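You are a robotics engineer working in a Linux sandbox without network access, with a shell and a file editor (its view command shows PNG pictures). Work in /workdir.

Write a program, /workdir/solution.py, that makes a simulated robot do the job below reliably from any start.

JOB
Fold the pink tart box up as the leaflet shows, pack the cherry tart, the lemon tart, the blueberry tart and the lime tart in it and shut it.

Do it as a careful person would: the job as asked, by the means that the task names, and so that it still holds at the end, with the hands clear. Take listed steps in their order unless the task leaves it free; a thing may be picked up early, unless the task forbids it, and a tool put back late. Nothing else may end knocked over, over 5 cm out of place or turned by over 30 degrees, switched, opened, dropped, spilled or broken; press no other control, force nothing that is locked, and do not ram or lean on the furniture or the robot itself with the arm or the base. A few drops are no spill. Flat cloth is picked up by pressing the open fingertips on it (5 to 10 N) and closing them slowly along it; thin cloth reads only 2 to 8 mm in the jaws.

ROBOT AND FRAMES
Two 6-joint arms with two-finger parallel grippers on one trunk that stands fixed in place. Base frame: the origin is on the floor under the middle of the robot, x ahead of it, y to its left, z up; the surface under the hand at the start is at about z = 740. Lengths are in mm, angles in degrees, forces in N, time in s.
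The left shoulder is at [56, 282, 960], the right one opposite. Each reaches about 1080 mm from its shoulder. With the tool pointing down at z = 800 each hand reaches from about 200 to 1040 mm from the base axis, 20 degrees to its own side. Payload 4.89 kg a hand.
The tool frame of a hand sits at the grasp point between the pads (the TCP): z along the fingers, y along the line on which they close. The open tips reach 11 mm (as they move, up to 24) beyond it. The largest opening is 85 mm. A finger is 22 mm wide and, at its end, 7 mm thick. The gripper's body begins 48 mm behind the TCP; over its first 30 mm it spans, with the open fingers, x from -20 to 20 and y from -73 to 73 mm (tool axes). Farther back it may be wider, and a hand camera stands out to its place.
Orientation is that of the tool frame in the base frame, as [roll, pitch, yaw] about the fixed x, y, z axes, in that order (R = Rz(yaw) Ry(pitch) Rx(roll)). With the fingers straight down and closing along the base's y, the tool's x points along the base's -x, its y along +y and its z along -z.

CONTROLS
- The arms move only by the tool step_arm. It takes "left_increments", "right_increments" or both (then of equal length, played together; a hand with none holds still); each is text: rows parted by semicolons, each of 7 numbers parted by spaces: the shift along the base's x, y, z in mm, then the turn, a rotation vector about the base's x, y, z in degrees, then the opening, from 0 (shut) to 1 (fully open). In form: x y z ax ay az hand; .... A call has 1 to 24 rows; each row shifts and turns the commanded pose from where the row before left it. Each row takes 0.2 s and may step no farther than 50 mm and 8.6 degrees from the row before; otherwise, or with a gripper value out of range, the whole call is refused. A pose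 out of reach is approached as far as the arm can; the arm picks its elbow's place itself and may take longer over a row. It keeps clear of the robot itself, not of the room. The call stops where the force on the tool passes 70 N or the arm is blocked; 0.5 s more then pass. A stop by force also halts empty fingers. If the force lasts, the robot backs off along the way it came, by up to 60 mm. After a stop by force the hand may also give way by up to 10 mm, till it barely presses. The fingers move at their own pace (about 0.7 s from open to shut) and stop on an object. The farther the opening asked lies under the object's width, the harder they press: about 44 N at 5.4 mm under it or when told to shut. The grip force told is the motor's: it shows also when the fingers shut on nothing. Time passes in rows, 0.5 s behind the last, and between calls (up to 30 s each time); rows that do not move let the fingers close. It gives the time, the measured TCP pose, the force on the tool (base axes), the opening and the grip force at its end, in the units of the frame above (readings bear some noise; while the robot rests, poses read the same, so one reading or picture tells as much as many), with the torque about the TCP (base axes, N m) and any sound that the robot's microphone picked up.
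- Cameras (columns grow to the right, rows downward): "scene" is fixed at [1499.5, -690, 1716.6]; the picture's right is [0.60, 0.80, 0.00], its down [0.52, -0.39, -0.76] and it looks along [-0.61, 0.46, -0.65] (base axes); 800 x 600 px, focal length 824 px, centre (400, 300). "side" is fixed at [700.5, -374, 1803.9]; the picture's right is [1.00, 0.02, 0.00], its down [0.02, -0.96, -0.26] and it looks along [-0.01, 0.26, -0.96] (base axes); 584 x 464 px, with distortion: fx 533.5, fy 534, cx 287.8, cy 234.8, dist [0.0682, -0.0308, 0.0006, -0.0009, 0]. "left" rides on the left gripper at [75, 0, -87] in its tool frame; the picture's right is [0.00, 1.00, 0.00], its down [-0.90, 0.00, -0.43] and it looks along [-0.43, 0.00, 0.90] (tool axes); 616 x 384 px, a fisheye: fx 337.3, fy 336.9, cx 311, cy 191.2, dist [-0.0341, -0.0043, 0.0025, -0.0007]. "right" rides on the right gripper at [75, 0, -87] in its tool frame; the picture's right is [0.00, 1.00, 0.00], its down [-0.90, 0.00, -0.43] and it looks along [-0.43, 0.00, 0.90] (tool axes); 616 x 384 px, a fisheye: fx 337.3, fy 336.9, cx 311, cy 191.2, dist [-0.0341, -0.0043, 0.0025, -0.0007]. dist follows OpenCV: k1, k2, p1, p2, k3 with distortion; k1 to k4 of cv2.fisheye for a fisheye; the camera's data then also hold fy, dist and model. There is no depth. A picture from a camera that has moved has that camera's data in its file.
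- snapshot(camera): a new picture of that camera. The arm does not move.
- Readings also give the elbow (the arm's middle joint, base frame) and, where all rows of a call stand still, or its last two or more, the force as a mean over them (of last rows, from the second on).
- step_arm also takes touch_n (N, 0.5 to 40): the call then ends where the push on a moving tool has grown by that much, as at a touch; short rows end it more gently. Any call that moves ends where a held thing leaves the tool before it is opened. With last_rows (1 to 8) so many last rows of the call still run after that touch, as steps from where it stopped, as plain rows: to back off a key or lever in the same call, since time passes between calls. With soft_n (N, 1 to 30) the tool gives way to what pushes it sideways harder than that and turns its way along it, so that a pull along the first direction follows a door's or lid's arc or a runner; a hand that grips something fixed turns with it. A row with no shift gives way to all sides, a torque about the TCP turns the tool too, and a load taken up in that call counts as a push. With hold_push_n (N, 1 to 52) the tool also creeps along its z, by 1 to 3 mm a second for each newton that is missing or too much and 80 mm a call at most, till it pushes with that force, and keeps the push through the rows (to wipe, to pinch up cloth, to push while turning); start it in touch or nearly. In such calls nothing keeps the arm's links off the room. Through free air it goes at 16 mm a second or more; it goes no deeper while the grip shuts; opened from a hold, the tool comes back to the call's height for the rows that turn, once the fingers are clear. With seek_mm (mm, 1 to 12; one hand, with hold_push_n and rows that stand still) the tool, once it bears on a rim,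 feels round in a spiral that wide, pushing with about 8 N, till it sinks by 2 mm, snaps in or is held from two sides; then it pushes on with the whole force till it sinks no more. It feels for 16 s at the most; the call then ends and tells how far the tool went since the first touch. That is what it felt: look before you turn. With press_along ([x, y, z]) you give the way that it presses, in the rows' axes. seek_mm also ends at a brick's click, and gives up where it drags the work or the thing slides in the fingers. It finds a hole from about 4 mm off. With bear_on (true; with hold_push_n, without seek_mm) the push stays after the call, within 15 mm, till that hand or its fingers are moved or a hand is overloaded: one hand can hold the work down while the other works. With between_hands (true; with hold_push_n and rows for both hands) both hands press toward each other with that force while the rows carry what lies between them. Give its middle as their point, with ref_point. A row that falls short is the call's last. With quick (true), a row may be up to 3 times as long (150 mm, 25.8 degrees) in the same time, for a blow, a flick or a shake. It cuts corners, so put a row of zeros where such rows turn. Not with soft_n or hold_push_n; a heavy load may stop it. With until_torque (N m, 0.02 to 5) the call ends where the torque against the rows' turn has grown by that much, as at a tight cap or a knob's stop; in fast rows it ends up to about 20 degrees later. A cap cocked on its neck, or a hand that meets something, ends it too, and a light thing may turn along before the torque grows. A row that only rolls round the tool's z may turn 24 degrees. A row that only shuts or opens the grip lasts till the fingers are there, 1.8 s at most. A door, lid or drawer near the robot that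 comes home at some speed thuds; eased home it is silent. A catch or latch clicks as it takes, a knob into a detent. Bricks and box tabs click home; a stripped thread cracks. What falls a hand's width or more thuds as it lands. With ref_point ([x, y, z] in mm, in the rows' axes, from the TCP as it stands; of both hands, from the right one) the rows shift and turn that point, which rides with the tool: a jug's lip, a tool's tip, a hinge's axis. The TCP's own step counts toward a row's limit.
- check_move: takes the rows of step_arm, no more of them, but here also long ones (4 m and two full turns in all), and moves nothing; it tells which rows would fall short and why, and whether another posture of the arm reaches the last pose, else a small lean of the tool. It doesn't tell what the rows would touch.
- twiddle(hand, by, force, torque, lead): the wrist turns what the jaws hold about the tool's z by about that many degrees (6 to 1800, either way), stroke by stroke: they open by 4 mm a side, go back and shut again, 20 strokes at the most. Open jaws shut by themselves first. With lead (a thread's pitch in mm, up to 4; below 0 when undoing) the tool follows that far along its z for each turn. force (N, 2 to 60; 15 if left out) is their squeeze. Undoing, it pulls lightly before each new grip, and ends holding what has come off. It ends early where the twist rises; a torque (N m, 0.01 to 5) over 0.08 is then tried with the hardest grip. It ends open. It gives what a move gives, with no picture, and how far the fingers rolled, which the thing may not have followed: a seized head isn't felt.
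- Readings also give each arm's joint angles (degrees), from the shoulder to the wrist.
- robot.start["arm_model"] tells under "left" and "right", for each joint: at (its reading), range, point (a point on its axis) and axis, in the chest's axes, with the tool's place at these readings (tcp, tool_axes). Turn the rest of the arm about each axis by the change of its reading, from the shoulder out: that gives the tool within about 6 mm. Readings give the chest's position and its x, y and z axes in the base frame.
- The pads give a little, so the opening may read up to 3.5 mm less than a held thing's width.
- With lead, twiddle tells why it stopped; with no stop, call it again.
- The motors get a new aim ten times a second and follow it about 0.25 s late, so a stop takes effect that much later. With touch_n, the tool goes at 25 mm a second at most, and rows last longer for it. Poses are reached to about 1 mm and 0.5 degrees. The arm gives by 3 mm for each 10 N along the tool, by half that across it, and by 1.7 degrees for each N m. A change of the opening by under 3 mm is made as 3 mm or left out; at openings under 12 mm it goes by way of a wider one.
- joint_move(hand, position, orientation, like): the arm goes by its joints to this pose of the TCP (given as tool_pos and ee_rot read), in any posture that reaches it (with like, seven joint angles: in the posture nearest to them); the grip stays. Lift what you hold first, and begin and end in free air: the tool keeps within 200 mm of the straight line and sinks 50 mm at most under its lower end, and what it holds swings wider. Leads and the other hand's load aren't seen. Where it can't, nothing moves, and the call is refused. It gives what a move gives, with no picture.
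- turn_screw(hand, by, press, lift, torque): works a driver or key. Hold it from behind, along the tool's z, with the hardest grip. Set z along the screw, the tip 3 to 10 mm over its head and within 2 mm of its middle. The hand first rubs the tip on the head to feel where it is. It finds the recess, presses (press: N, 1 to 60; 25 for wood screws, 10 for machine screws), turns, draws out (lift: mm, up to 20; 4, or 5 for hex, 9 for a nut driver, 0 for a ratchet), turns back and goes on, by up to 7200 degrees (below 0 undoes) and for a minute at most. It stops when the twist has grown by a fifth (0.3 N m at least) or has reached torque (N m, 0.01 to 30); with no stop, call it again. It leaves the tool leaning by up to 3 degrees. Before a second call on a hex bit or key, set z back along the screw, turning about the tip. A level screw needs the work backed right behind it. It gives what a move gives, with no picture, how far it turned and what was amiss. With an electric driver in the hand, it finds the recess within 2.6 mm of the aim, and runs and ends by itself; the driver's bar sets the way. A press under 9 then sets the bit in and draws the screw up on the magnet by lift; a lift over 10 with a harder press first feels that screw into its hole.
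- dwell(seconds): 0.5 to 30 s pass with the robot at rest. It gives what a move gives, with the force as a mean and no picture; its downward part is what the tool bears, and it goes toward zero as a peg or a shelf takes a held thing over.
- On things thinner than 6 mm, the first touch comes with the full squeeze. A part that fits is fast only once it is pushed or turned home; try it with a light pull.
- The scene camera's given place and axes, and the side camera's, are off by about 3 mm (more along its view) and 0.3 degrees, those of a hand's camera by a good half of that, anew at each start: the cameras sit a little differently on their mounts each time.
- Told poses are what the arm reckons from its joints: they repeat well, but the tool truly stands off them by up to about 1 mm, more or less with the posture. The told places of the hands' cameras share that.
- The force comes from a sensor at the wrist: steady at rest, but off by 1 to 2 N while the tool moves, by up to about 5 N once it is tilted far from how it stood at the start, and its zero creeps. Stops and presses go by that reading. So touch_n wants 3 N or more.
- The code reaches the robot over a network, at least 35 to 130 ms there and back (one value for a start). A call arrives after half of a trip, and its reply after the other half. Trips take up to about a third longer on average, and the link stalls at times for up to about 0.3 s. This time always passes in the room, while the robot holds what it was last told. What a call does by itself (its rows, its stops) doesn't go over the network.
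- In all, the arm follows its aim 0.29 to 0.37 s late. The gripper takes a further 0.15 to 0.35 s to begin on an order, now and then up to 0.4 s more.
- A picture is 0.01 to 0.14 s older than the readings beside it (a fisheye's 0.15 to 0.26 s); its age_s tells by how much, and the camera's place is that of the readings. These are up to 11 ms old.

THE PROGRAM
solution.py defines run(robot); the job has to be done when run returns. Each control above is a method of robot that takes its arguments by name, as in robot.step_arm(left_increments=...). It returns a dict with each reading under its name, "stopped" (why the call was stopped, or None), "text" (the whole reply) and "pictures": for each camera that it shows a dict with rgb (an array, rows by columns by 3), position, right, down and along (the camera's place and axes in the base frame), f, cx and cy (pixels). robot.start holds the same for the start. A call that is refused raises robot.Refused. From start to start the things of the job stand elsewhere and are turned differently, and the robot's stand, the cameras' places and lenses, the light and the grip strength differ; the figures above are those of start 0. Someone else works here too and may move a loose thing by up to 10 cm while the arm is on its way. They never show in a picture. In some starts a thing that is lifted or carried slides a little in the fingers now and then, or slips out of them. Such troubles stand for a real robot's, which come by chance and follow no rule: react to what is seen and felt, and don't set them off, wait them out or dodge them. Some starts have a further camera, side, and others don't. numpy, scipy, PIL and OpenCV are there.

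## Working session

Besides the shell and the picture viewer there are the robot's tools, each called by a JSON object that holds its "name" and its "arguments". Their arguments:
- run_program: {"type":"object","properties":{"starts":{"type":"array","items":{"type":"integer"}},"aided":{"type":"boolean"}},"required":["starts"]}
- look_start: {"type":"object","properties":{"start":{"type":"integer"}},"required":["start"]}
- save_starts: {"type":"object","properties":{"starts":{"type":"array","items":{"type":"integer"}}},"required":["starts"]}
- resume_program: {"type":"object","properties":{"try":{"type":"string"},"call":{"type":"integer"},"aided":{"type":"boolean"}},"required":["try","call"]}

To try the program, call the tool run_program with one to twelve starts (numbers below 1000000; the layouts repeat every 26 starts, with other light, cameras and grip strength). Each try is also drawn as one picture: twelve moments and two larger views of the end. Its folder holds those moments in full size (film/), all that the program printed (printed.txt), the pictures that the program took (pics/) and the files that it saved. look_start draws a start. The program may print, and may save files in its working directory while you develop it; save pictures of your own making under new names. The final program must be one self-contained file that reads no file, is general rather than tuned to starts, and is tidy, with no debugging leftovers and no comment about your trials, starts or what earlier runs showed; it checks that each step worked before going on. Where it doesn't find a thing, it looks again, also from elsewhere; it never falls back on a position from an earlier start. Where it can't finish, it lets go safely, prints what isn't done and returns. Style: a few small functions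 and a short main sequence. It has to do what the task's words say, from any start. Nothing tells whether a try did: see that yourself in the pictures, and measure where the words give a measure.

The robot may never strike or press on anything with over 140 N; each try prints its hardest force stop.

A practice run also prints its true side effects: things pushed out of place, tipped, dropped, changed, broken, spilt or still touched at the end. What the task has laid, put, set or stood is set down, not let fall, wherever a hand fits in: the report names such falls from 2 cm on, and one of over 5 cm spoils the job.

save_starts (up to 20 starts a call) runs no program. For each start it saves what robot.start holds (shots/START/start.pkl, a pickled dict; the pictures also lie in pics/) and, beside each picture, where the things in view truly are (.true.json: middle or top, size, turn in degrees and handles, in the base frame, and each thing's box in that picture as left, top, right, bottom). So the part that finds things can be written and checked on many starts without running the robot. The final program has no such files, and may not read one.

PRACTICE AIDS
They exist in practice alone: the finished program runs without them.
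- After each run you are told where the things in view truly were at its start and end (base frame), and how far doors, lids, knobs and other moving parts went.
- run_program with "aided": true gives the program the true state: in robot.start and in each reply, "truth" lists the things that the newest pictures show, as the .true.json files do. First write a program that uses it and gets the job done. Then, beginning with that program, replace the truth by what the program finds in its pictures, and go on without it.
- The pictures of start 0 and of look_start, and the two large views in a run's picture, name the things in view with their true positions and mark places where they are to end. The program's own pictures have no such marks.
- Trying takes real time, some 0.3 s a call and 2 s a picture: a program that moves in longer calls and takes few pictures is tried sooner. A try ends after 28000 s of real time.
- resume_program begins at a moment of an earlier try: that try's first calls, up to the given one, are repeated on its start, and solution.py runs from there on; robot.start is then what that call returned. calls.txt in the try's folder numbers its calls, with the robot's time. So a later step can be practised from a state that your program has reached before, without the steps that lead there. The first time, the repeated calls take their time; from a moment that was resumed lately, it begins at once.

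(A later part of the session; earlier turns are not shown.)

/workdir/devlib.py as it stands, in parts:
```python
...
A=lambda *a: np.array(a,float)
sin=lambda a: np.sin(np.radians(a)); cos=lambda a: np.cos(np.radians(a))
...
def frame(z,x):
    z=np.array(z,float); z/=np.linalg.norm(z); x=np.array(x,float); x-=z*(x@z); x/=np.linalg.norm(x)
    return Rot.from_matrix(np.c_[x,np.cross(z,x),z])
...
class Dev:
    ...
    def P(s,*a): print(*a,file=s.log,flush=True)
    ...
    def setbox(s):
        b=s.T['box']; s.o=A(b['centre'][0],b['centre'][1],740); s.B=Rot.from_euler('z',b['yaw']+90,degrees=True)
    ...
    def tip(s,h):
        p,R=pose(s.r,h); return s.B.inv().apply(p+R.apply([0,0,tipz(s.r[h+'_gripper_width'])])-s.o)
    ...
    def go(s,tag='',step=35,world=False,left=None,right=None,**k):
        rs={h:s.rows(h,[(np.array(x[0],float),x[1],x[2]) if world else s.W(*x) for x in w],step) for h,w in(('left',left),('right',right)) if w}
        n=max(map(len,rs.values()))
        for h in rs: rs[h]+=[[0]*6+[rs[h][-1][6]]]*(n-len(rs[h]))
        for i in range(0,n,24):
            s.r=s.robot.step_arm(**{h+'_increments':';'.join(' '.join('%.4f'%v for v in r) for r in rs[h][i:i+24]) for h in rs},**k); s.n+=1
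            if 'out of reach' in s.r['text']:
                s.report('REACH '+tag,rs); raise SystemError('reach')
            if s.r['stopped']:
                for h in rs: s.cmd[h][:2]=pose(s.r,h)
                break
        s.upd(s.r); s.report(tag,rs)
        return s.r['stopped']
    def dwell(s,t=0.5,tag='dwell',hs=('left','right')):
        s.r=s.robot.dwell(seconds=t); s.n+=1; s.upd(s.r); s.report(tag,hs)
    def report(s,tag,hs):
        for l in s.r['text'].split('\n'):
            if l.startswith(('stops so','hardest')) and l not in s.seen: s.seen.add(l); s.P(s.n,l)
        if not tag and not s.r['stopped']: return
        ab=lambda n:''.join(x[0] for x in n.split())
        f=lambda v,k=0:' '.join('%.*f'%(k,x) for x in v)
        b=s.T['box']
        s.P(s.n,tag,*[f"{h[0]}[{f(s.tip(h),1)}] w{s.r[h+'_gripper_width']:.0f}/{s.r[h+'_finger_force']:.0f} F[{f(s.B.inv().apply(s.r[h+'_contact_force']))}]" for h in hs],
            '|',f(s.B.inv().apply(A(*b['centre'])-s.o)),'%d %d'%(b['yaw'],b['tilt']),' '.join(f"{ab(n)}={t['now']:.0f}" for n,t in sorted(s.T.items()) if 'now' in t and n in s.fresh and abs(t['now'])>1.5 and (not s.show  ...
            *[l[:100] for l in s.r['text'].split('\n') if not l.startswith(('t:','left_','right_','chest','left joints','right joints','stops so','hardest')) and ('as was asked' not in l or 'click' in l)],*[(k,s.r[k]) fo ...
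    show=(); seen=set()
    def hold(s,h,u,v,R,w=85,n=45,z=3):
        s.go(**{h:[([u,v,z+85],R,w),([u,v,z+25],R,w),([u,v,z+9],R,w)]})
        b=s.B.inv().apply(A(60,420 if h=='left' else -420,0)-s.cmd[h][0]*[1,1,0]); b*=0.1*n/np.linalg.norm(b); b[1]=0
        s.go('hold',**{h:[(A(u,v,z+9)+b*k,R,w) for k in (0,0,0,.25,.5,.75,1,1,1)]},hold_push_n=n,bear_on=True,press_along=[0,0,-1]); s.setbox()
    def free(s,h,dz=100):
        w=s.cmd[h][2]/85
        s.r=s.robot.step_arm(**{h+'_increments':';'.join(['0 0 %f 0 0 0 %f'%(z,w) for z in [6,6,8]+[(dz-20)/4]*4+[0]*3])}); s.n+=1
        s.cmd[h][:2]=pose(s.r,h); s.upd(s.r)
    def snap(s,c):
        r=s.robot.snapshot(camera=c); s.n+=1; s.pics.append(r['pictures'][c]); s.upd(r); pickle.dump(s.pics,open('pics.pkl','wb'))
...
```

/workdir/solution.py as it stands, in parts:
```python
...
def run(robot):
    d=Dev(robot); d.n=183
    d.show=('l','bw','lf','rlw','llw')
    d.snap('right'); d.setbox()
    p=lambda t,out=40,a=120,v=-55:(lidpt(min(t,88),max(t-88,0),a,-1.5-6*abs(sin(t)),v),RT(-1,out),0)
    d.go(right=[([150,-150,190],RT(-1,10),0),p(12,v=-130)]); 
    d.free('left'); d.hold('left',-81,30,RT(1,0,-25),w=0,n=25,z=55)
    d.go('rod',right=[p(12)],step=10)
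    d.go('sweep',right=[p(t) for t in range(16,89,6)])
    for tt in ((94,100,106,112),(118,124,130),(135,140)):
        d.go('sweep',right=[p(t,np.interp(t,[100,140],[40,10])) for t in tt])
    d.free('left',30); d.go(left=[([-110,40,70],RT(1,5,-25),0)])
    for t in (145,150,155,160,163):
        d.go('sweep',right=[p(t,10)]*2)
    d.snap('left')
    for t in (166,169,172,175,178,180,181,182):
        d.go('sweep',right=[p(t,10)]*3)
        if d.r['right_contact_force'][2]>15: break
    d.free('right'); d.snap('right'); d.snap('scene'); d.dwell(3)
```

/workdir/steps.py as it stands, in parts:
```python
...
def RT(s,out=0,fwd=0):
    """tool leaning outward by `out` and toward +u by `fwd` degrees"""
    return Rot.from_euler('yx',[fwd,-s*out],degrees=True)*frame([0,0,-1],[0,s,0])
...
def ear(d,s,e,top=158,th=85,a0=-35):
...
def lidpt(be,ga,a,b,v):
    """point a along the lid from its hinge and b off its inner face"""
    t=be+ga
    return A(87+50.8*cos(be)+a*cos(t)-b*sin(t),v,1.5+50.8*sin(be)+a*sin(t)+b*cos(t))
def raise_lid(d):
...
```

View /workdir/v.png

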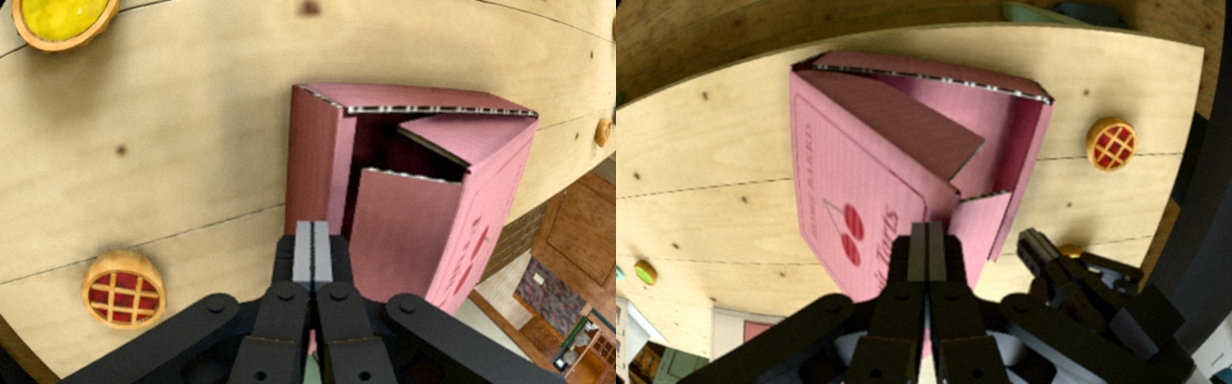

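```bash
cd /workdir && cat > exp.py <<'E'
def run(robot):
    d=Dev(robot); d.n=183
    d.show=('l','bw','lf')
    d.snap('right'); d.setbox()
    p=lambda t,out=40,a=120,v=-55:(lidpt(min(t,88),max(t-88,0),a,-1.5-6*abs(sin(t)),v),RT(-1,out),0)
    RL=Rot.from_euler('y',-15,degrees=True)*frame([0,0,-1],[-1,0,0])
    d.go(right=[([150,-150,190],RT(-1,10),0),p(12,v=-130)]); 
    d.free('left'); d.hold('left',-79,25,RL,w=0,n=25,z=57)
    d.go('rod',right=[p(12)],step=10)
    d.go('sweep',right=[p(t) for t in range(16,89,6)])
    for tt in ((94,100,106,112,118,124,130),(135,140),(145,150),(154,158,158)):
        d.go('sweep',right=[p(t,np.interp(t,[100,140],[40,10])) for t in tt])
    d.free('left',20); d.report('free',['left'])
    q=lambda u,z:([u,25,z],RL,0)
    d.go('tuck',left=[q(-92,76),q(-77,76),q(-77,76)],step=5)
    d.go('enter',left=[q(-77,76),q(-77,70),q(-77,64),q(-77,62),q(-77,62)],right=[p(t,10) for t in (160,162,165,168,168)])
    d.go('away',left=[q(-110,64),q(-130,90)])
    for t in (172,175,178,180,181,182,183,184,185,186):
        d.go('sweep',right=[p(t,10)]*3)
        if d.r['right_contact_force'][2]>25: break
    d.free('right'); d.snap('right'); d.snap('scene'); d.dwell(3)
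E
cat devlib.py steps.py exp.py > solution.py
```

```text
(no output)
```

{"name": "resume_program", "arguments": {"try": "033_start13", "call": 183, "aided": true}}

```text
start 13: the program ran to its end; ended at 474 s after 29 calls; force stops 0; side effects: tart box lid is still touched; picture: runs/035_start13/film.png
truly, at the start (base frame, mm): pink tart box middle [590.0, -87.0, 741.0], turned -91.0 degrees; cherry tart middle [318.0, -133.0, 750.0], turned -30.0 degrees; pink tart box inside top [592.0, -87.0, 743.0], turned -91.0 degrees; lemon tart middle [339.0, 32.0, 750.0], turned -57.0 degrees; blueberry tart middle [1019.0, -149.0, 750.0], turned -27.0 degrees; lime tart middle [1024.0, 45.0, 750.0], turned -154.0 degrees; box leaflet middle [700.0, 241.0, 873.0], turned -3.0 degrees; pink tart box left side middle [592.0, 20.0, 741.0], turned to -0.0 degrees (shut 90.0, open 0.0); pink tart box left back ear middle [704.0, 18.0, 741.0], turned to 0.0 degrees (shut 90.0, open 0.0); pink tart box left front ear middle [480.0, 22.0, 741.0], turned to -0.0 degrees (shut 90.0, open 0.0); pink tart box right side middle [588.0, -194.0, 741.0], turned to -0.0 degrees (shut 90.0, open 0.0); pink tart box right front ear middle [476.0, -192.0, 741.0], turned to -0.0 degrees (shut 90.0, open 0.0); pink tart box right back ear middle [700.0, -196.0, 741.0], turned to 0.0 degrees (shut 90.0, open 0.0); pink tart box front wall middle [478.0, -85.0, 741.0], turned to -0.0 degrees (shut 90.0, open 0.0); pink tart box left lid wing middle [815.0, 5.0, 741.0], turned to 0.0 degrees (shut 90.0, open 0.0); pink tart box back wall middle [702.0, -89.0, 741.0], turned to -0.0 degrees (shut 90.0, open 0.0)
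truly, at the end (base frame, mm): pink tart box middle [532.0, -134.0, 742.0], turned -101.0 degrees; cherry tart middle [318.0, -133.0, 750.0], turned -30.0 degrees; pink tart box inside top [534.0, -134.0, 743.0], turned -101.0 degrees; lemon tart middle [339.0, 32.0, 750.0], turned -57.0 degrees; blueberry tart middle [1019.0, -149.0, 750.0], turned -27.0 degrees; lime tart middle [1024.0, 45.0, 750.0], turned -154.0 degrees; pink tart box lid flap middle [480.0, -123.0, 866.0], turned to 92.1 degrees (shut 90.0, open 0.0); pink tart box wall top middle [450.0, -118.0, 793.0], turned to 89.2 degrees (shut 90.0, open 0.0); pink tart box right lid wing middle [529.0, -211.0, 823.0], turned to 90.5 degrees (shut 90.0, open 0.0); pink tart box front wall middle [447.0, -117.0, 767.0], turned to 89.4 degrees (shut 90.0, open 0.0); pink tart box lid middle [557.0, -139.0, 838.0], turned to 62.9 degrees (shut 90.0, open 0.0); pink tart box inner wall middle [454.0, -118.0, 767.0], turned to 90.0 degrees (shut 90.0, open 0.0); pink tart box left front ear middle [461.0, -66.0, 767.0], turned to 89.6 degrees (shut 90.0, open 0.0); pink tart box right side middle [516.0, -214.0, 767.0], turned to 89.5 degrees (shut 90.0, open 0.0); pink tart box left lid wing middle [558.0, -61.0, 824.0], turned to 92.7 degrees (shut 90.0, open 0.0); pink tart box right back ear middle [604.0, -202.0, 767.0], turned to 89.1 degrees (shut 90.0, open 0.0)
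truly, parts that move: pink tart box left side turns from 90 (shut) to 0 (open) degrees: -0 at the start, -0 to 89.2 on the way, 89.2 at the end; pink tart box left back ear turns from 90 (shut) to 0 (open) degrees: 0 at the start, 0 to 91.2 on the way, 91.2 at the end; pink tart box left front ear turns from 90 (shut) to 0 (open) degrees: -0 at the start, -0 to 90.3 on the way, 89.6 at the end; pink tart box right side turns from 90 (shut) to 0 (open) degrees: -0 at the start, -0 to 89.5 on the way, 89.5 at the end; pink tart box right front ear turns from 90 (shut) to 0 (open) degrees: -0 at the start, -0 to -0 on the way, -0 at the end; pink tart box right back ear turns from 90 (shut) to 0 (open) degrees: 0 at the start, 0 to 90.7 on the way, 89.1 at the end; pink tart box front wall turns from 90 (shut) to 0 (open) degrees: -0 at the start, -0 to 90.3 on the way, 89.4 at the end; pink tart box left lid wing turns from 90 (shut) to 0 (open) degrees: 0 at the start, 0 to 92.8 on the way, 92.7 at the end
```

```bash
cd /workdir && ./L
```

```text
/workdir/runs/035_start13
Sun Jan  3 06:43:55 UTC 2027
188 hold l[-78.9 24.7 54.7] w0/11 F[0 6 25] | -1 1 2 -95 0 lf=93
189 rod r[255.3 -55.2 34.8] w0/16 F[1 -4 2] | -0 1 1 -94 0 lf=93
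190 sweep r[101.1 -54.9 172.5] w0/16 F[2 -1 1] | 1 2 4 -93 2 l=7 lf=93
191 sweep r[17.5 -54.6 148.9] w0/16 F[2 -2 2] | 2 5 6 -92 3 l=39 lf=93
192 sweep r[0.5 -54.0 134.8] w0/16 F[1 -1 1] | 2 5 4 -92 2 l=50 lf=93
193 sweep r[-13.2 -54.3 117.6] w0/16 F[1 -1 2] | 2 5 4 -92 2 l=60 lf=95
194 sweep r[-21.4 -54.6 101.8] w0/16 F[1 -1 2] | 2 4 4 -92 2 l=68 lf=109
195 free l[-79.7 24.0 64.0] w0/11 F[-1 0 -0] | 2 2 1 -95 0 l=67 lf=104
196 tuck l[-77.0 25.1 75.9] w0/17 F[-0 0 0] | 6 1 1 -98 0 l=67 lf=101
197 enter l[-76.8 24.8 62.4] w0/17 F[-1 -1 0] r[-28.2 -54.8 80.4] w0/16 F[0 -0 1] | 8 -2 1 -101 0 l=78 lf=98
198 away l[-129.9 25.3 89.6] w0/17 F[-0 -0 0] | 8 -2 1 -101 0 l=78 lf=97
199 sweep r[-30.5 -55.1 72.6] w0/15 F[1 -1 1] | 7 -2 1 -101 0 l=82 lf=96
200 sweep r[-30.5 -55.3 65.6] w0/16 F[-0 -1 2] | 7 -2 1 -101 0 bw=90 l=85 lf=94
201 sweep r[-31.5 -54.8 59.7] w0/16 F[-0 -1 2] | 7 -2 1 -101 0 bw=90 l=88 lf=93
202 sweep r[-31.6 -54.9 54.9] w0/11 F[-1 -1 2] | 7 -2 1 -101 0 bw=90 l=90 lf=93
203 sweep r[-31.4 -54.7 53.2] w0/11 F[-0 -1 2] | 7 -2 1 -101 0 bw=90 l=91 lf=93
204 sweep r[-31.5 -54.6 50.6] w0/15 F[-0 -1 2] | 7 -2 1 -101 0 bw=90 l=92 lf=93
205 sweep r[-31.4 -54.6 50.3] w0/11 F[-1 -1 6] | 7 -2 1 -101 0 bw=90 l=92 lf=93
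206 sweep r[-30.8 -54.8 50.2] w0/11 F[-1 -1 11] | 7 -2 1 -101 0 bw=90 l=93 lf=92
207 sweep r[-30.6 -54.8 50.2] w0/12 F[-3 -1 14] | 7 -2 1 -101 0 bw=90 l=93 lf=92
208 sweep r[-30.4 -54.9 50.1] w0/11 F[-4 -2 19] | 7 -2 1 -101 0 bw=89 l=93 lf=92
212 dwell l[-129.8 25.0 90.0] w0/18 F[0 -0 0] r[-30.9 -55.2 143.2] w0/16 F[0 -1 -0] | 7 -2 2 -101 0 l=63 lf=92
```

```bash
cd /workdir
cp exp.py exp_shut.py
cat > exp.py <<'E'
def run(robot):
    d=Dev(robot); d.n=154
    d.show=('lf',)
    d.snap('right'); d.setbox()
    R=frame([0,0,-1],[1,0,0]); hinge=A(299.3,-10,0); out=A(1,0,0); L=44.7; z=0
    p=lambda r,z:(hinge+out*(r+11)+[0,0,z],R,0)
    F=lambda:d.B.inv().apply(d.r['right_mean force'])
    d.dwell(); F0=F()
    def rep():
        a=d.T['lid flap']['now']; f=F()-F0; t=d.tip('right')-hinge-[11,0,1.5]
        c=A(L*cos(a),0,L*sin(a)) if a<90 else t
        d.P('a %.1f M %.0f F %s'%(a,f[0]*c[2]-f[2]*c[0],f.round(1)))
    def to(a0,a1):
        q=lambda a:p((L-1)*cos(a)+1.5*sin(a),z+1.5+(L-1)*(sin(a)-sin(14))) if a<90 else p(34*cos(a)+1.5*sin(a),z+1.5+34*sin(a)-1.5*cos(a))
        d.go(right=[q(a) for a in [*np.linspace(a0,a1,4)[1:],a1,a1,a1,a1]]); rep()
    aa=[14,30,45,60,80,100,120,135,125,115,105,95,85,78,72,66,60,72,78,85,100,85,60]
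    for a,b in zip(aa,aa[1:]): to(a,b)
E
cat devlib.py steps.py exp.py > solution.py
```

```text
(no output)
```

{"name": "resume_program", "arguments": {"try": "032_start13", "call": 154, "aided": true}}

```text
start 13: the program ran to its end; ended at 391 s after 24 calls; force stops 0; side effects: tart box lid is still touched; picture: runs/036_start13/film.png
truly, at the start (base frame, mm): pink tart box middle [590.0, -87.0, 741.0], turned -91.0 degrees; cherry tart middle [318.0, -133.0, 750.0], turned -30.0 degrees; pink tart box inside top [592.0, -87.0, 743.0], turned -91.0 degrees; lemon tart middle [339.0, 32.0, 750.0], turned -57.0 degrees; blueberry tart middle [1019.0, -149.0, 750.0], turned -27.0 degrees; lime tart middle [1024.0, 45.0, 750.0], turned -154.0 degrees; box leaflet middle [700.0, 241.0, 873.0], turned -3.0 degrees; pink tart box left side middle [592.0, 20.0, 741.0], turned to -0.0 degrees (shut 90.0, open 0.0); pink tart box left back ear middle [704.0, 18.0, 741.0], turned to 0.0 degrees (shut 90.0, open 0.0); pink tart box left front ear middle [480.0, 22.0, 741.0], turned to -0.0 degrees (shut 90.0, open 0.0); pink tart box right side middle [588.0, -194.0, 741.0], turned to -0.0 degrees (shut 90.0, open 0.0); pink tart box right front ear middle [476.0, -192.0, 741.0], turned to -0.0 degrees (shut 90.0, open 0.0); pink tart box right back ear middle [700.0, -196.0, 741.0], turned to 0.0 degrees (shut 90.0, open 0.0); pink tart box front wall middle [478.0, -85.0, 741.0], turned to -0.0 degrees (shut 90.0, open 0.0); pink tart box left lid wing middle [815.0, 5.0, 741.0], turned to 0.0 degrees (shut 90.0, open 0.0); pink tart box back wall middle [702.0, -89.0, 741.0], turned to -0.0 degrees (shut 90.0, open 0.0)
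truly, at the end (base frame, mm): pink tart box middle [530.0, -133.0, 742.0], turned -95.0 degrees; cherry tart middle [318.0, -133.0, 750.0], turned -30.0 degrees; pink tart box inside top [532.0, -133.0, 743.0], turned -95.0 degrees; lemon tart middle [339.0, 32.0, 750.0], turned -57.0 degrees; blueberry tart middle [1019.0, -149.0, 750.0], turned -27.0 degrees; lime tart middle [1024.0, 45.0, 750.0], turned -154.0 degrees; pink tart box lid middle [749.0, -150.0, 741.0], turned to 0.1 degrees (shut 90.0, open 0.0); pink tart box lid flap middle [836.0, -158.0, 762.0], turned to 72.8 degrees (shut 90.0, open 0.0); pink tart box left lid wing middle [758.0, -75.0, 761.0], turned to 92.8 degrees (shut 90.0, open 0.0); pink tart box back wall middle [642.0, -142.0, 741.0], turned to -0.1 degrees (shut 90.0, open 0.0); pink tart box left back ear middle [624.0, -86.0, 767.0], turned to 76.1 degrees (shut 90.0, open 0.0); pink tart box right lid wing middle [746.0, -226.0, 761.0], turned to 92.9 degrees (shut 90.0, open 0.0); pink tart box right back ear middle [615.0, -194.0, 767.0], turned to 76.3 degrees (shut 90.0, open 0.0); pink tart box left side middle [537.0, -51.0, 767.0], turned to 89.1 degrees (shut 90.0, open 0.0); pink tart box right side middle [523.0, -214.0, 767.0], turned to 89.1 degrees (shut 90.0, open 0.0); pink tart box inner wall middle [451.0, -126.0, 767.0], turned to 90.0 degrees (shut 90.0, open 0.0)
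truly, parts that move: pink tart box left side turns from 90 (shut) to 0 (open) degrees: -0 at the start, -0 to 89.2 on the way, 89.1 at the end; pink tart box left back ear turns from 90 (shut) to 0 (open) degrees: 0 at the start, 0 to 76.2 on the way, 76.1 at the end; pink tart box left front ear turns from 90 (shut) to 0 (open) degrees: -0 at the start, -0 to -0 on the way, -0 at the end; pink tart box right side turns from 90 (shut) to 0 (open) degrees: -0 at the start, -0 to 89.2 on the way, 89.1 at the end; pink tart box right front ear turns from 90 (shut) to 0 (open) degrees: -0 at the start, -0 to -0 on the way, -0 at the end; pink tart box right back ear turns from 90 (shut) to 0 (open) degrees: 0 at the start, 0 to 76.3 on the way, 76.3 at the end; pink tart box front wall turns from 90 (shut) to 0 (open) degrees: -0 at the start, -0 to -0 on the way, -0 at the end; pink tart box left lid wing turns from 90 (shut) to 0 (open) degrees: 0 at the start, 0 to 92.9 on the way, 92.8 at the end
```

```bash
cd /workdir && ./L
```

```text
/workdir/runs/036_start13
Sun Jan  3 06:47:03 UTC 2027
156 dwell l[188.3 24.2 2.9] w86/1 F[-4 4 44] r[357.1 -2.8 1.7] w0/17 F[0 -1 1] | 0 0 2 -95 0 lf=19
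a 28.9 M 108 F [ 3.   1.3 -1.1]
a 44.1 M 155 F [ 4.8  0.8 -0.2]
a 59.4 M 154 F [4.2 1.3 0.4]
a 80.2 M 115 F [2.7 0.  0.4]
a 100.9 M 111 F [ 3.5 -0.2 -1. ]
a 120.9 M 89 F [2.7 0.8 0.6]
a 135.3 M 78 F [ 2.6 -0.5  0.6]
a 126.8 M 33 F [ 1.2 -0.4 -0.1]
a 116.6 M 27 F [0.7 0.2 0.5]
a 107.1 M 21 F [ 0.6  0.4 -0. ]
a 97.0 M 11 F [0.3 0.1 0.5]
a 87.2 M 1 F [ 0.   0.3 -0.4]
a 79.7 M -6 F [-0.   0.5  0.5]
a 74.3 M -4 F [-0.2 -0.  -0.3]
a 72.8 M -24 F [-0.6  0.4 -0.1]
a 72.8 M -14 F [-0.3 -0.1 -0. ]
a 73.1 M 29 F [ 0.6  0.3 -0.3]
a 79.4 M 40 F [ 0.9 -0.5 -0.1]
a 86.4 M 41 F [ 0.9  0.5 -0.1]
a 101.6 M 57 F [1.7 0.3 0. ]
a 86.7 M -10 F [-0.2 -0.5 -0.2]
a 72.8 M -33 F [-0.8 -0.1 -0.2]
```

```bash
cd /workdir
cat >> steps.py <<'E'
def shut(d,a=45,lam=21):
    d.show=('l','bw','lf')
    p=lambda t,out=40,v=-50:(lidpt(min(t,89),max(t-89,0),np.interp(t,[30,89],[110,a]),-1.5-6*abs(sin(t)),v),RT(-1,out),0)
    RL=lambda l:Rot.from_euler('y',-l,degrees=True)*frame([0,0,-1],[-1,0,0])
    d.go(right=[([150,-150,190],RT(-1,10),0),p(12,v=-130)]); 
    d.hold('left',-74,0,RL(30),w=0,n=20,z=60)
    d.go('rod',right=[p(12)],step=10)
    d.go('sweep',right=[p(t) for t in range(16,89,6)])
    for tt in ((94,100,106,112,118,124,130),(135,140,140)):
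        d.go('sweep',right=[p(t,np.interp(t,[100,140],[40,10])) for t in tt])
    d.free('left',20); d.report('free',['left'])
    q=lambda u,z,l=8:([u-11,0,z],RL(l),0)
    d.go('back',left=[q(-120,66,30),q(-125,60)])
    d.go('low',right=[p(t,10) for t in (145,150,155,180-lam,180-lam)])
    for u in (-105,-95,-85,-75,-69): d.go('tuck',left=[q(u,60)]*3,right=[p(180-lam,10)],step=5)
    for t in (164,168,172,176): d.go('enter',left=[q(-69,60)]*3,right=[p(t,10)]*3)
    d.go('away',left=[q(-110,64),q(-110,100),q(-45,90)])
    d.go('home',left=[q(-45,45)],touch_n=5,step=3)
    d.free('right'); d.free('left'); d.snap('right'); d.snap('scene'); d.dwell(1); d.dwell(30)
E
cat > exp.py <<'E'
def run(robot):
    d=Dev(robot); d.n=154
    d.show=('lf','rbe','lbe')
    d.snap('right'); d.setbox()
    R=frame([0,0,-1],[1,0,0]); hinge=A(299.3,-10,0); out=A(1,0,0); L=44.7; z=0
    p=lambda r,z:(hinge+out*(r+11)+[0,0,z],R,0)
    d.go('a90',right=[p((L-1)*cos(a)+1.5*sin(a),z+1.5+(L-1)*(sin(a)-sin(14))) for a in np.linspace(14,90,12)]+[p(-3,35)]*3)
    d.go('rel',right=[p(38,35),p(38,90)],step=10)
    d.go(right=[([300,-130,120],RT(-1),0),([120,-130,120],RT(-1),0)])
    d.free('left'); d.hold('left',220,45,RT(1,10)); ear(d,-1,1,top=176,th=89,a0=50)
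    d.free('left'); d.go(left=[([150,130,110],RT(1),0)]); d.hold('right',220,-40,RT(-1,10)); ear(d,1,1,top=176,th=89,a0=50)
    d.free('right'); d.hold('left',-20,25,RT(1,10),w=0); raise_lid(d)
    d.free('left'); d.report('ready',['left']); shut(d)
E
cat devlib.py steps.py exp.py > solution.py
```

```text
(no output)
```

{"name": "resume_program", "arguments": {"try": "032_start13", "call": 154, "aided": true}}

```text
start 13: the program ran to its end; ended at 503 s after 56 calls; force stops 0; side effects: none; picture: runs/037_start13/film.png
truly, at the start (base frame, mm): pink tart box middle [590.0, -87.0, 741.0], turned -91.0 degrees; cherry tart middle [318.0, -133.0, 750.0], turned -30.0 degrees; pink tart box inside top [592.0, -87.0, 743.0], turned -91.0 degrees; lemon tart middle [339.0, 32.0, 750.0], turned -57.0 degrees; blueberry tart middle [1019.0, -149.0, 750.0], turned -27.0 degrees; lime tart middle [1024.0, 45.0, 750.0], turned -154.0 degrees; box leaflet middle [700.0, 241.0, 873.0], turned -3.0 degrees; pink tart box left side middle [592.0, 20.0, 741.0], turned to -0.0 degrees (shut 90.0, open 0.0); pink tart box left back ear middle [704.0, 18.0, 741.0], turned to 0.0 degrees (shut 90.0, open 0.0); pink tart box left front ear middle [480.0, 22.0, 741.0], turned to -0.0 degrees (shut 90.0, open 0.0); pink tart box right side middle [588.0, -194.0, 741.0], turned to -0.0 degrees (shut 90.0, open 0.0); pink tart box right front ear middle [476.0, -192.0, 741.0], turned to -0.0 degrees (shut 90.0, open 0.0); pink tart box right back ear middle [700.0, -196.0, 741.0], turned to 0.0 degrees (shut 90.0, open 0.0); pink tart box front wall middle [478.0, -85.0, 741.0], turned to -0.0 degrees (shut 90.0, open 0.0); pink tart box left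 lid wing middle [815.0, 5.0, 741.0], turned to 0.0 degrees (shut 90.0, open 0.0); pink tart box back wall middle [702.0, -89.0, 741.0], turned to -0.0 degrees (shut 90.0, open 0.0)
truly, at the end (base frame, mm): pink tart box middle [424.0, -66.0, 741.0], turned -101.0 degrees; cherry tart middle [285.0, -124.0, 750.0], turned -13.0 degrees; pink tart box inside top [426.0, -67.0, 743.0], turned -101.0 degrees; lemon tart middle [327.0, 40.0, 750.0], turned -53.0 degrees; blueberry tart middle [1019.0, -149.0, 750.0], turned -27.0 degrees; lime tart middle [1024.0, 45.0, 750.0], turned -154.0 degrees; pink tart box right lid wing middle [595.0, -175.0, 834.0], turned to 93.0 degrees (shut 90.0, open 0.0); pink tart box right back ear middle [496.0, -134.0, 767.0], turned to 89.9 degrees (shut 90.0, open 0.0); pink tart box lid middle [617.0, -102.0, 815.0], turned to -0.3 degrees (shut 90.0, open 0.0); pink tart box lid flap middle [686.0, -115.0, 882.0], turned to 50.0 degrees (shut 90.0, open 0.0); pink tart box right side middle [409.0, -147.0, 767.0], turned to 89.5 degrees (shut 90.0, open 0.0); pink tart box back wall middle [530.0, -86.0, 756.0], turned to 34.1 degrees (shut 90.0, open 0.0); pink tart box left back ear middle [516.0, -29.0, 767.0], turned to 89.9 degrees (shut 90.0, open 0.0); pink tart box wall top middle [342.0, -51.0, 792.0], turned to 92.1 degrees (shut 90.0, open 0.0); pink tart box left lid wing middle [623.0, -26.0, 834.0], turned to 92.8 degrees (shut 90.0, open 0.0); pink tart box right front ear middle [332.0, -102.0, 767.0], turned to 89.6 degrees (shut 90.0, open 0.0)
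truly, parts that move: pink tart box left side turns from 90 (shut) to 0 (open) degrees: -0 at the start, -0 to 89.5 on the way, 89.5 at the end; pink tart box left back ear turns from 90 (shut) to 0 (open) degrees: 0 at the start, 0 to 172 on the way, 89.9 at the end; pink tart box left front ear turns from 90 (shut) to 0 (open) degrees: -0 at the start, -0 to -0 on the way, -0 at the end; pink tart box right side turns from 90 (shut) to 0 (open) degrees: -0 at the start, -0 to 89.5 on the way, 89.5 at the end; pink tart box right front ear turns from 90 (shut) to 0 (open) degrees: -0 at the start, -0 to 89.7 on the way, 89.6 at the end; pink tart box right back ear turns from 90 (shut) to 0 (open) degrees: 0 at the start, 0 to 172 on the way, 89.9 at the end; pink tart box front wall turns from 90 (shut) to 0 (open) degrees: -0 at the start, -0 to -0 on the way, -0 at the end; pink tart box left lid wing turns from 90 (shut) to 0 (open) degrees: 0 at the start, 0 to 92.9 on the way, 92.8 at the end
```

```bash
cd /workdir && ./L
```

```text
/workdir/runs/037_start13
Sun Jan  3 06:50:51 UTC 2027
156 a90 r[307.7 -10.3 34.6] w0/11 F[3 -2 -1] | 0 0 2 -95 0 lbe=76 lf=99 rbe=76
157 rel r[348.0 -10.4 89.5] w0/17 F[0 -1 -0] | 0 0 2 -95 0 lbe=76 lf=50 rbe=76
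161 hold l[219.7 44.7 2.6] w86/1 F[-4 4 46] | -1 1 2 -95 0 lbe=76 lf=50 rbe=76
163 ear90 r[91.1 -43.8 28.0] w0/17 F[1 -1 1] | 0 0 2 -95 0 lbe=76 lf=50 rbe=102
164 eartop r[47.4 -63.0 27.6] w0/11 F[7 10 1] | 0 -1 2 -95 0 lbe=76 lf=50 rbe=172
165 earrel r[112.8 -56.7 96.3] w0/17 F[-0 -1 -0] | 0 -1 2 -95 0 lbe=76 lf=50 rbe=90
169 hold r[218.8 -40.3 3.8] w86/0 F[-2 -2 44] | -1 -0 2 -95 0 lbe=76 lf=50 rbe=90
171 ear90 l[91.6 43.3 27.4] w0/11 F[0 -0 0] | 0 0 2 -95 0 lbe=99 lf=50 rbe=90
172 eartop l[47.8 63.0 28.4] w0/11 F[6 -9 0] | 0 0 2 -95 1 lbe=172 lf=50 rbe=90
173 earrel l[114.0 56.4 96.4] w0/11 F[0 -0 -0] | 0 0 2 -95 0 lbe=90 lf=50 rbe=90
176 hold l[-19.2 25.0 3.0] w0/11 F[-4 5 45] | -1 -0 1 -95 0 lbe=90 lf=50 rbe=90
177 over r[223.6 -76.6 18.0] w30/0 F[-1 -0 0] | 0 0 1 -95 0 lbe=90 lf=50 rbe=90
178 pinch r[223.8 -76.0 17.4] w3/16 F[-3 1 0] | 0 0 1 -95 0 lbe=90 lf=50 rbe=90
179 up r[197.7 -76.3 83.3] w3/16 F[1 -0 -4] | 0 0 1 -95 0 lbe=90 lf=50 rbe=90
180 up r[142.4 -76.6 127.3] w3/16 F[2 -1 -0] | 0 0 1 -95 0 lbe=90 lf=50 rbe=90
181 up r[71.8 -76.9 138.3] w3/16 F[1 -1 3] | 0 0 1 -95 0 lbe=90 lf=50 rbe=90
182 open r[113.7 -76.4 156.2] w30/0 F[0 -0 1] | 0 0 1 -95 0 lbe=90 lf=50 rbe=90
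183 ready l[-22.5 25.0 82.5] w0/11 F[0 0 0] | -2 -0 1 -95 0 lbe=90 lf=50 rbe=90
186 hold l[-73.9 -0.3 58.1] w0/12 F[-0 2 19] | -2 -0 1 -95 0 bw=28 lf=50
187 rod r[244.7 -50.0 32.1] w0/17 F[2 -4 1] | -0 2 1 -93 0 bw=28 lf=50
188 sweep r[98.1 -50.1 98.4] w0/17 F[3 -4 5] | -0 4 1 -92 0 bw=90 l=6 lf=50
189 sweep r[63.6 -49.6 90.0] w0/17 F[1 -1 1] | -106 56 1 -101 0 bw=47 lf=50
190 sweep r[56.7 -49.2 84.5] w0/17 F[1 -1 1] | -106 57 1 -101 0 bw=34 lf=50
191 free l[-73.0 -0.1 53.4] w0/11 F[-0 -0 -1] | -106 57 1 -101 0 bw=34 lf=50
192 back l[-136.7 0.1 60.2] w0/11 F[0 0 0] | -106 57 1 -101 0 bw=34 lf=50
193 low r[46.7 -49.5 71.3] w0/16 F[0 -1 1] | -106 57 1 -101 0 bw=34 lf=50
194 tuck l[-116.3 -0.2 60.1] w0/11 F[0 -0 -0] r[46.7 -49.5 71.4] w0/17 F[0 -1 1] | -106 57 1 -101 0 bw=34 lf=50
195 tuck l[-105.9 0.3 60.4] w0/11 F[-0 0 0] r[46.8 -49.5 71.4] w0/17 F[0 -1 1] | -106 57 1 -101 0 bw=34 lf=50
196 tuck l[-95.9 0.2 60.4] w0/11 F[-0 0 0] r[46.8 -49.5 71.4] w0/17 F[0 -1 1] | -106 57 1 -101 0 bw=34 lf=50
197 tuck l[-86.2 0.1 60.6] w0/11 F[-1 1 -1] r[46.8 -49.5 71.4] w0/17 F[1 -1 1] | -106 57 1 -101 0 bw=34 lf=50
198 tuck l[-80.2 0.1 60.6] w0/11 F[0 0 -1] r[46.7 -49.5 71.4] w0/17 F[0 -1 1] | -106 57 1 -101 0 bw=34 lf=50
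199 enter l[-80.2 0.1 60.6] w0/11 F[0 0 -1] r[45.7 -49.9 67.1] w0/16 F[1 -0 0] | -106 57 1 -101 0 bw=34 lf=50
200 enter l[-80.2 0.1 60.6] w0/11 F[0 0 -1] r[44.4 -49.6 63.1] w0/17 F[0 -1 1] | -106 57 1 -101 0 bw=34 lf=50
201 enter l[-80.2 0.1 60.6] w0/12 F[-0 0 -0] r[43.7 -49.4 60.2] w0/17 F[-0 -1 1] | -106 57 1 -101 0 bw=34 lf=50
202 enter l[-80.2 0.1 60.6] w0/12 F[0 0 -1] r[43.1 -49.1 56.2] w0/17 F[-1 -1 1] | -106 57 1 -101 0 bw=34 lf=50
203 away l[-56.2 0.4 90.3] w0/11 F[-0 0 1] | -106 57 1 -101 0 bw=34 lf=50
204 home l[-56.2 0.2 45.3] w0/11 F[-0 1 0] | -106 57 1 -101 0 bw=34 lf=50
209 dwell l[-56.6 0.2 145.7] w0/11 F[-0 0 0] r[42.7 -49.5 156.3] w0/17 F[-0 -1 1] | -106 57 1 -101 0 bw=34 lf=50
210 dwell l[-56.6 0.2 145.7] w0/11 F[-0 -0 -0] r[42.7 -49.5 156.3] w0/18 F[-0 -1 1] | -106 57 1 -101 0 bw=34 lf=50
```

```bash
cd /workdir && ls runs/037*/film; sed -n '186,190p' runs/037*/calls.txt; python -c "
from PIL import Image
import glob
f=sorted(glob.glob('runs/037*/film/*.png'))
ims=[Image.open(x) for x in f[7:10]]; print(ims[0].size)
w,h=ims[0].size
o=Image.new('RGB',(3*420,420)); [o.paste(i.crop((int(w*.1),int(h*.1),int(w*.55),int(h*.7))).resize((420,420)),(420*k,0)) for k,i in enumerate(ims)]; o.save('v.png')"
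```

```text
00_339s.png
01_358s.png
02_358s.png
03_377s.png
04_398s.png
05_423s.png
06_423s.png
07_447s.png
08_471s.png
09_503s.png
10_503s.png
11_503s.png
186 429.7 s step_arm
187 432.0 s step_arm
188 435.4 s step_arm
189 437.7 s step_arm
190 439.0 s step_arm
(640, 400)
```

View /workdir/v.png

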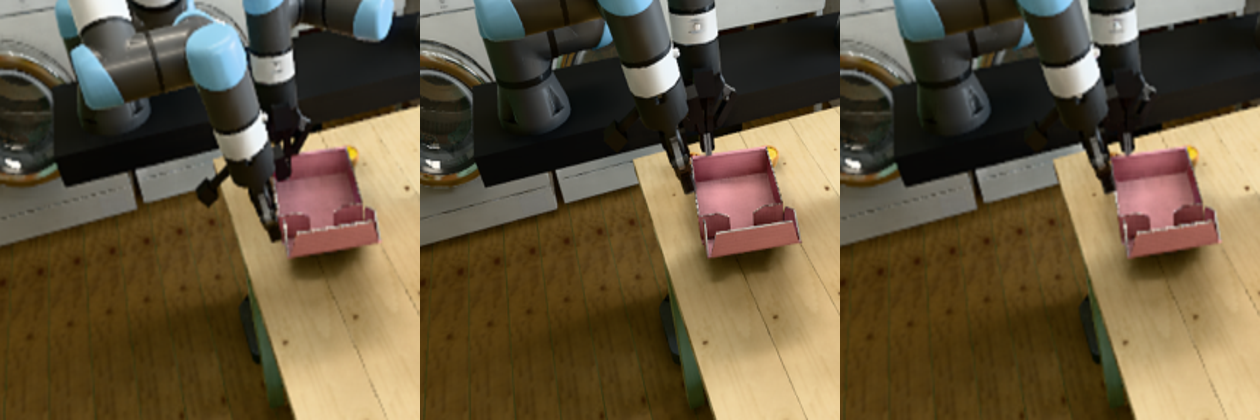

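```bash
cd /workdir
python - <<'E'
s=open('steps.py').read()
s=s[:s.index('def shut')]+'''def shut(d,a=45,lam=21):
    d.show=('l','bw','lf')
    RL=lambda l:Rot.from_euler('y',-l,degrees=True)*frame([0,0,-1],[-1,0,0])
    c=lambda t,out=0,up=-26:([87+213.3*cos(t)+12.5+out,0,1.5+213.3*sin(t)+up],RL(0),0)
    p=lambda t,a=136,up=0:(lidpt(89,t-89,a,-1.5,0)+[11,0,up],RL(0),0)
    q=lambda u,z,l=8:([u-11*cos(l),0,z],RL(l),0)
    d.go(right=[([150,-90,200],RL(0),0),c(12,35,150),c(12,35),c(12,10)],left=[([-30,25,100],RL(0),0),q(-100,100,30),q(-95,35,30),q(-91,35,30)])
    for tt in (range(14,50,5),range(54,90,5)): d.go('sweep',right=[c(t) for t in tt])
    for tt in ((94,100,106,112),(118,124,130),(135,140,145,150,155)):
        d.go('sweep',right=[p(t) for t in tt])
    d.go('slide',right=[p(155,a),p(180-lam,a),p(180-lam,a)],step=10)
    d.go('back',left=[q(-125,40,30),q(-125,60)])
    for u in (-105,-95,-85,-75,-69): d.go('tuck',left=[q(u,60)]*3,right=[p(180-lam,a)],step=5)
    for t in (164,168,172,176): d.go('enter',left=[q(-69,60)]*3,right=[p(t,a)]*3)
    d.go('away',left=[q(-110,64),q(-140,100,30)])
    d.go('over',right=[p(176,a,25),p(176,140,25)])
    d.go('home',right=[p(180,140,-10)],touch_n=5,step=3)
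    d.free('right'); d.snap('right'); d.snap('scene'); d.dwell(1); d.dwell(30)
'''
open('steps.py','w').write(s)
E
cat > exp.py <<'E'
def run(robot):
    d=Dev(robot); d.n=183
    d.snap('right'); d.setbox(); shut(d)
E
cat devlib.py steps.py exp.py > solution.py
```

```text
(no output)
```

{"name": "resume_program", "arguments": {"try": "037_start13", "call": 183, "aided": true}}

```text
start 13: the program crashed; ended at 429 s after 5 calls; force stops 0; side effects: tart box lid is still touched; picture: runs/038_start13/film.png
truly, at the start (base frame, mm): pink tart box middle [590.0, -87.0, 741.0], turned -91.0 degrees; cherry tart middle [318.0, -133.0, 750.0], turned -30.0 degrees; pink tart box inside top [592.0, -87.0, 743.0], turned -91.0 degrees; lemon tart middle [339.0, 32.0, 750.0], turned -57.0 degrees; blueberry tart middle [1019.0, -149.0, 750.0], turned -27.0 degrees; lime tart middle [1024.0, 45.0, 750.0], turned -154.0 degrees; box leaflet middle [700.0, 241.0, 873.0], turned -3.0 degrees; pink tart box left side middle [592.0, 20.0, 741.0], turned to -0.0 degrees (shut 90.0, open 0.0); pink tart box left back ear middle [704.0, 18.0, 741.0], turned to 0.0 degrees (shut 90.0, open 0.0); pink tart box left front ear middle [480.0, 22.0, 741.0], turned to -0.0 degrees (shut 90.0, open 0.0); pink tart box right side middle [588.0, -194.0, 741.0], turned to -0.0 degrees (shut 90.0, open 0.0); pink tart box right front ear middle [476.0, -192.0, 741.0], turned to -0.0 degrees (shut 90.0, open 0.0); pink tart box right back ear middle [700.0, -196.0, 741.0], turned to 0.0 degrees (shut 90.0, open 0.0); pink tart box front wall middle [478.0, -85.0, 741.0], turned to -0.0 degrees (shut 90.0, open 0.0); pink tart box left lid wing middle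 [815.0, 5.0, 741.0], turned to 0.0 degrees (shut 90.0, open 0.0); pink tart box back wall middle [702.0, -89.0, 741.0], turned to -0.0 degrees (shut 90.0, open 0.0)
truly, at the end (base frame, mm): pink tart box middle [427.0, -123.0, 741.0], turned -95.0 degrees; lemon tart middle [339.0, 32.0, 750.0], turned -57.0 degrees; blueberry tart middle [1019.0, -149.0, 750.0], turned -27.0 degrees; lime tart middle [1024.0, 45.0, 750.0], turned -154.0 degrees; pink tart box lid flap middle [587.0, -136.0, 957.0], turned to 50.1 degrees (shut 90.0, open 0.0); pink tart box lid middle [566.0, -135.0, 863.0], turned to 4.3 degrees (shut 90.0, open 0.0); pink tart box left lid wing middle [556.0, -57.0, 873.0], turned to 92.8 degrees (shut 90.0, open 0.0); pink tart box left back ear middle [514.0, -77.0, 767.0], turned to 89.6 degrees (shut 90.0, open 0.0); pink tart box back wall middle [524.0, -131.0, 764.0], turned to 63.5 degrees (shut 90.0, open 0.0); pink tart box right lid wing middle [543.0, -210.0, 873.0], turned to 90.5 degrees (shut 90.0, open 0.0); pink tart box right back ear middle [505.0, -183.0, 767.0], turned to 89.6 degrees (shut 90.0, open 0.0); pink tart box left side middle [433.0, -41.0, 767.0], turned to 89.1 degrees (shut 90.0, open 0.0); pink tart box right side middle [420.0, -205.0, 767.0], turned to 89.1 degrees (shut 90.0, open 0.0); pink tart box wall top middle [343.0, -116.0, 793.0], turned to 89.2 degrees (shut 90.0, open 0.0); pink tart box inner wall middle [347.0, -117.0, 767.0], turned to 90.0 degrees (shut 90.0, open 0.0); pink tart box front wall middle [340.0, -116.0, 767.0], turned to 89.4 degrees (shut 90.0, open 0.0)
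truly, parts that move: pink tart box left side turns from 90 (shut) to 0 (open) degrees: -0 at the start, -0 to 89.2 on the way, 89.1 at the end; pink tart box left back ear turns from 90 (shut) to 0 (open) degrees: 0 at the start, 0 to 172 on the way, 89.6 at the end; pink tart box left front ear turns from 90 (shut) to 0 (open) degrees: -0 at the start, -0 to -0 on the way, -0 at the end; pink tart box right side turns from 90 (shut) to 0 (open) degrees: -0 at the start, -0 to 89.2 on the way, 89.1 at the end; pink tart box right front ear turns from 90 (shut) to 0 (open) degrees: -0 at the start, -0 to 89.6 on the way, 89.6 at the end; pink tart box right back ear turns from 90 (shut) to 0 (open) degrees: 0 at the start, 0 to 172 on the way, 89.6 at the end; pink tart box front wall turns from 90 (shut) to 0 (open) degrees: -0 at the start, -0 to 89.4 on the way, 89.4 at the end; pink tart box left lid wing turns from 90 (shut) to 0 (open) degrees: 0 at the start, 0 to 92.9 on the way, 92.8 at the end
Traceback (most recent call last):
  File "solution.py", line 186, in run
    d.snap('right'); d.setbox(); shut(d)
                                 ~~~~^^^
  File "solution.py", line 175, in shut
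    d.go('sweep',right=[p(t) for t in tt])
    ~~~~^^^^^^^^^^^^^^^^^^^^^^^^^^^^^^^^^^
  File "solution.py", line 42, in go
    s.report('REACH '+tag,rs); raise SystemError('reach')
                               ^^^^^^^^^^^^^^^^^^^^^^^^^^
SystemError: reach
```

```bash
cd /workdir && ./L
```

```text
/workdir/runs/038_start13
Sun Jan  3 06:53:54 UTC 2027
185 stops so far: 1
185  l[-40.0 22.1 99.5] w0/11 F[-1 -0 0] r[342.0 0.4 154.1] w0/17 F[-1 -1 0] | 0 0 1 -95 0 bw=28 lf=50 stopped in row 15 (left hand): the arm was blocked (arm near the other arm); the commanded pose is n
186 sweep r[240.5 -0.3 137.5] w0/17 F[0 -1 0] | -1 -0 1 -95 0 lf=50
187 sweep r[103.9 -0.4 189.3] w0/12 F[1 -1 1] | -90 0 1 -95 0 bw=60 l=4 lf=50
188 REACH sweep r[84.3 -0.5 188.4] w0/12 F[1 -1 1] | -90 0 1 -95 0 bw=60 l=4 lf=50 right hand out of reach, approached as far as the arm can: row 2 (row 2: the arm would meet the othe
```

```bash
cd /workdir && python - <<'E'
s=open('steps.py').read()
s=s.replace("c(12,10)],left=[([-30,25,100]","c(12,10)]); d.go('stop',left=[([-30,25,100]")
open('steps.py','w').write(s)
s=open('devlib.py').read()
s=s.replace("if 'out of reach' in s.r['text']:","if 'out of reach' in s.r['text'] or 'blocked' in s.r['text']:")
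s=s.replace("*[l[:100] for l in","*[l[:200] for l in")
open('devlib.py','w').write(s)
E
cat devlib.py steps.py exp.py > solution.py
```

```text
(no output)
```

{"name": "resume_program", "arguments": {"try": "037_start13", "call": 183, "aided": true}}

```text
start 13: the program crashed; ended at 426 s after 3 calls; force stops 0; side effects: none; picture: runs/039_start13/film.png
truly, at the start (base frame, mm): pink tart box middle [590.0, -87.0, 741.0], turned -91.0 degrees; cherry tart middle [318.0, -133.0, 750.0], turned -30.0 degrees; pink tart box inside top [592.0, -87.0, 743.0], turned -91.0 degrees; lemon tart middle [339.0, 32.0, 750.0], turned -57.0 degrees; blueberry tart middle [1019.0, -149.0, 750.0], turned -27.0 degrees; lime tart middle [1024.0, 45.0, 750.0], turned -154.0 degrees; box leaflet middle [700.0, 241.0, 873.0], turned -3.0 degrees; pink tart box left side middle [592.0, 20.0, 741.0], turned to -0.0 degrees (shut 90.0, open 0.0); pink tart box left back ear middle [704.0, 18.0, 741.0], turned to 0.0 degrees (shut 90.0, open 0.0); pink tart box left front ear middle [480.0, 22.0, 741.0], turned to -0.0 degrees (shut 90.0, open 0.0); pink tart box right side middle [588.0, -194.0, 741.0], turned to -0.0 degrees (shut 90.0, open 0.0); pink tart box right front ear middle [476.0, -192.0, 741.0], turned to -0.0 degrees (shut 90.0, open 0.0); pink tart box right back ear middle [700.0, -196.0, 741.0], turned to 0.0 degrees (shut 90.0, open 0.0); pink tart box front wall middle [478.0, -85.0, 741.0], turned to -0.0 degrees (shut 90.0, open 0.0); pink tart box left lid wing middle [815.0, 5.0, 741.0], turned to 0.0 degrees (shut 90.0, open 0.0); pink tart box back wall middle [702.0, -89.0, 741.0], turned to -0.0 degrees (shut 90.0, open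 0.0)
truly, at the end (base frame, mm): pink tart box middle [525.0, -132.0, 741.0], turned -95.0 degrees; cherry tart middle [318.0, -133.0, 750.0], turned -30.0 degrees; pink tart box inside top [526.0, -132.0, 743.0], turned -95.0 degrees; lemon tart middle [339.0, 32.0, 750.0], turned -57.0 degrees; blueberry tart middle [1019.0, -149.0, 750.0], turned -27.0 degrees; lime tart middle [1024.0, 45.0, 750.0], turned -154.0 degrees; pink tart box wall top middle [441.0, -125.0, 793.0], turned to 89.2 degrees (shut 90.0, open 0.0); pink tart box lid flap middle [805.0, -155.0, 860.0], turned to 50.1 degrees (shut 90.0, open 0.0); pink tart box inner wall middle [445.0, -126.0, 767.0], turned to 90.0 degrees (shut 90.0, open 0.0); pink tart box front wall middle [438.0, -125.0, 767.0], turned to 89.4 degrees (shut 90.0, open 0.0); pink tart box left front ear middle [446.0, -73.0, 767.0], turned to 89.6 degrees (shut 90.0, open 0.0); pink tart box lid middle [728.0, -148.0, 803.0], turned to -0.9 degrees (shut 90.0, open 0.0); pink tart box left side middle [531.0, -50.0, 767.0], turned to 89.1 degrees (shut 90.0, open 0.0); pink tart box right lid wing middle [716.0, -225.0, 822.0], turned to 90.5 degrees (shut 90.0, open 0.0); pink tart box left lid wing middle [729.0, -72.0, 822.0], turned to 92.8 degrees (shut 90.0, open 0.0); pink tart box right side middle [518.0, -214.0, 767.0], turned to 89.1 degrees (shut 90.0, open 0.0)
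truly, parts that move: pink tart box left side turns from 90 (shut) to 0 (open) degrees: -0 at the start, -0 to 89.1 on the way, 89.1 at the end; pink tart box left back ear turns from 90 (shut) to 0 (open) degrees: 0 at the start, 0 to 89.9 on the way, 89.9 at the end; pink tart box left front ear turns from 90 (shut) to 0 (open) degrees: -0 at the start, -0 to 89.6 on the way, 89.6 at the end; pink tart box right side turns from 90 (shut) to 0 (open) degrees: -0 at the start, -0 to 89.1 on the way, 89.1 at the end; pink tart box right front ear turns from 90 (shut) to 0 (open) degrees: -0 at the start, -0 to -0 on the way, -0 at the end; pink tart box right back ear turns from 90 (shut) to 0 (open) degrees: 0 at the start, 0 to 89.9 on the way, 89.9 at the end; pink tart box front wall turns from 90 (shut) to 0 (open) degrees: -0 at the start, -0 to 89.4 on the way, 89.4 at the end; pink tart box left lid wing turns from 90 (shut) to 0 (open) degrees: 0 at the start, 0 to 92.8 on the way, 92.8 at the end
Traceback (most recent call last):
  File "solution.py", line 186, in run
    d.snap('right'); d.setbox(); shut(d)
                                 ~~~~^^^
  File "solution.py", line 172, in shut
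    d.go(right=[([150,-90,200],RL(0),0),c(12,35,150),c(12,35),c(12,10)]); d.go('stop',left=[([-30,25,100],RL(0),0),q(-100,100,30),q(-95,35,30),q(-91,35,30)])
                                                                          ~~~~^^^^^^^^^^^^^^^^^^^^^^^^^^^^^^^^^^^^^^^^^^^^^^^^^^^^^^^^^^^^^^^^^^^^^^^^^^^^^^^
  File "solution.py", line 42, in go
    s.report('REACH '+tag,rs); raise SystemError('reach')
                               ^^^^^^^^^^^^^^^^^^^^^^^^^^
SystemError: reach
```

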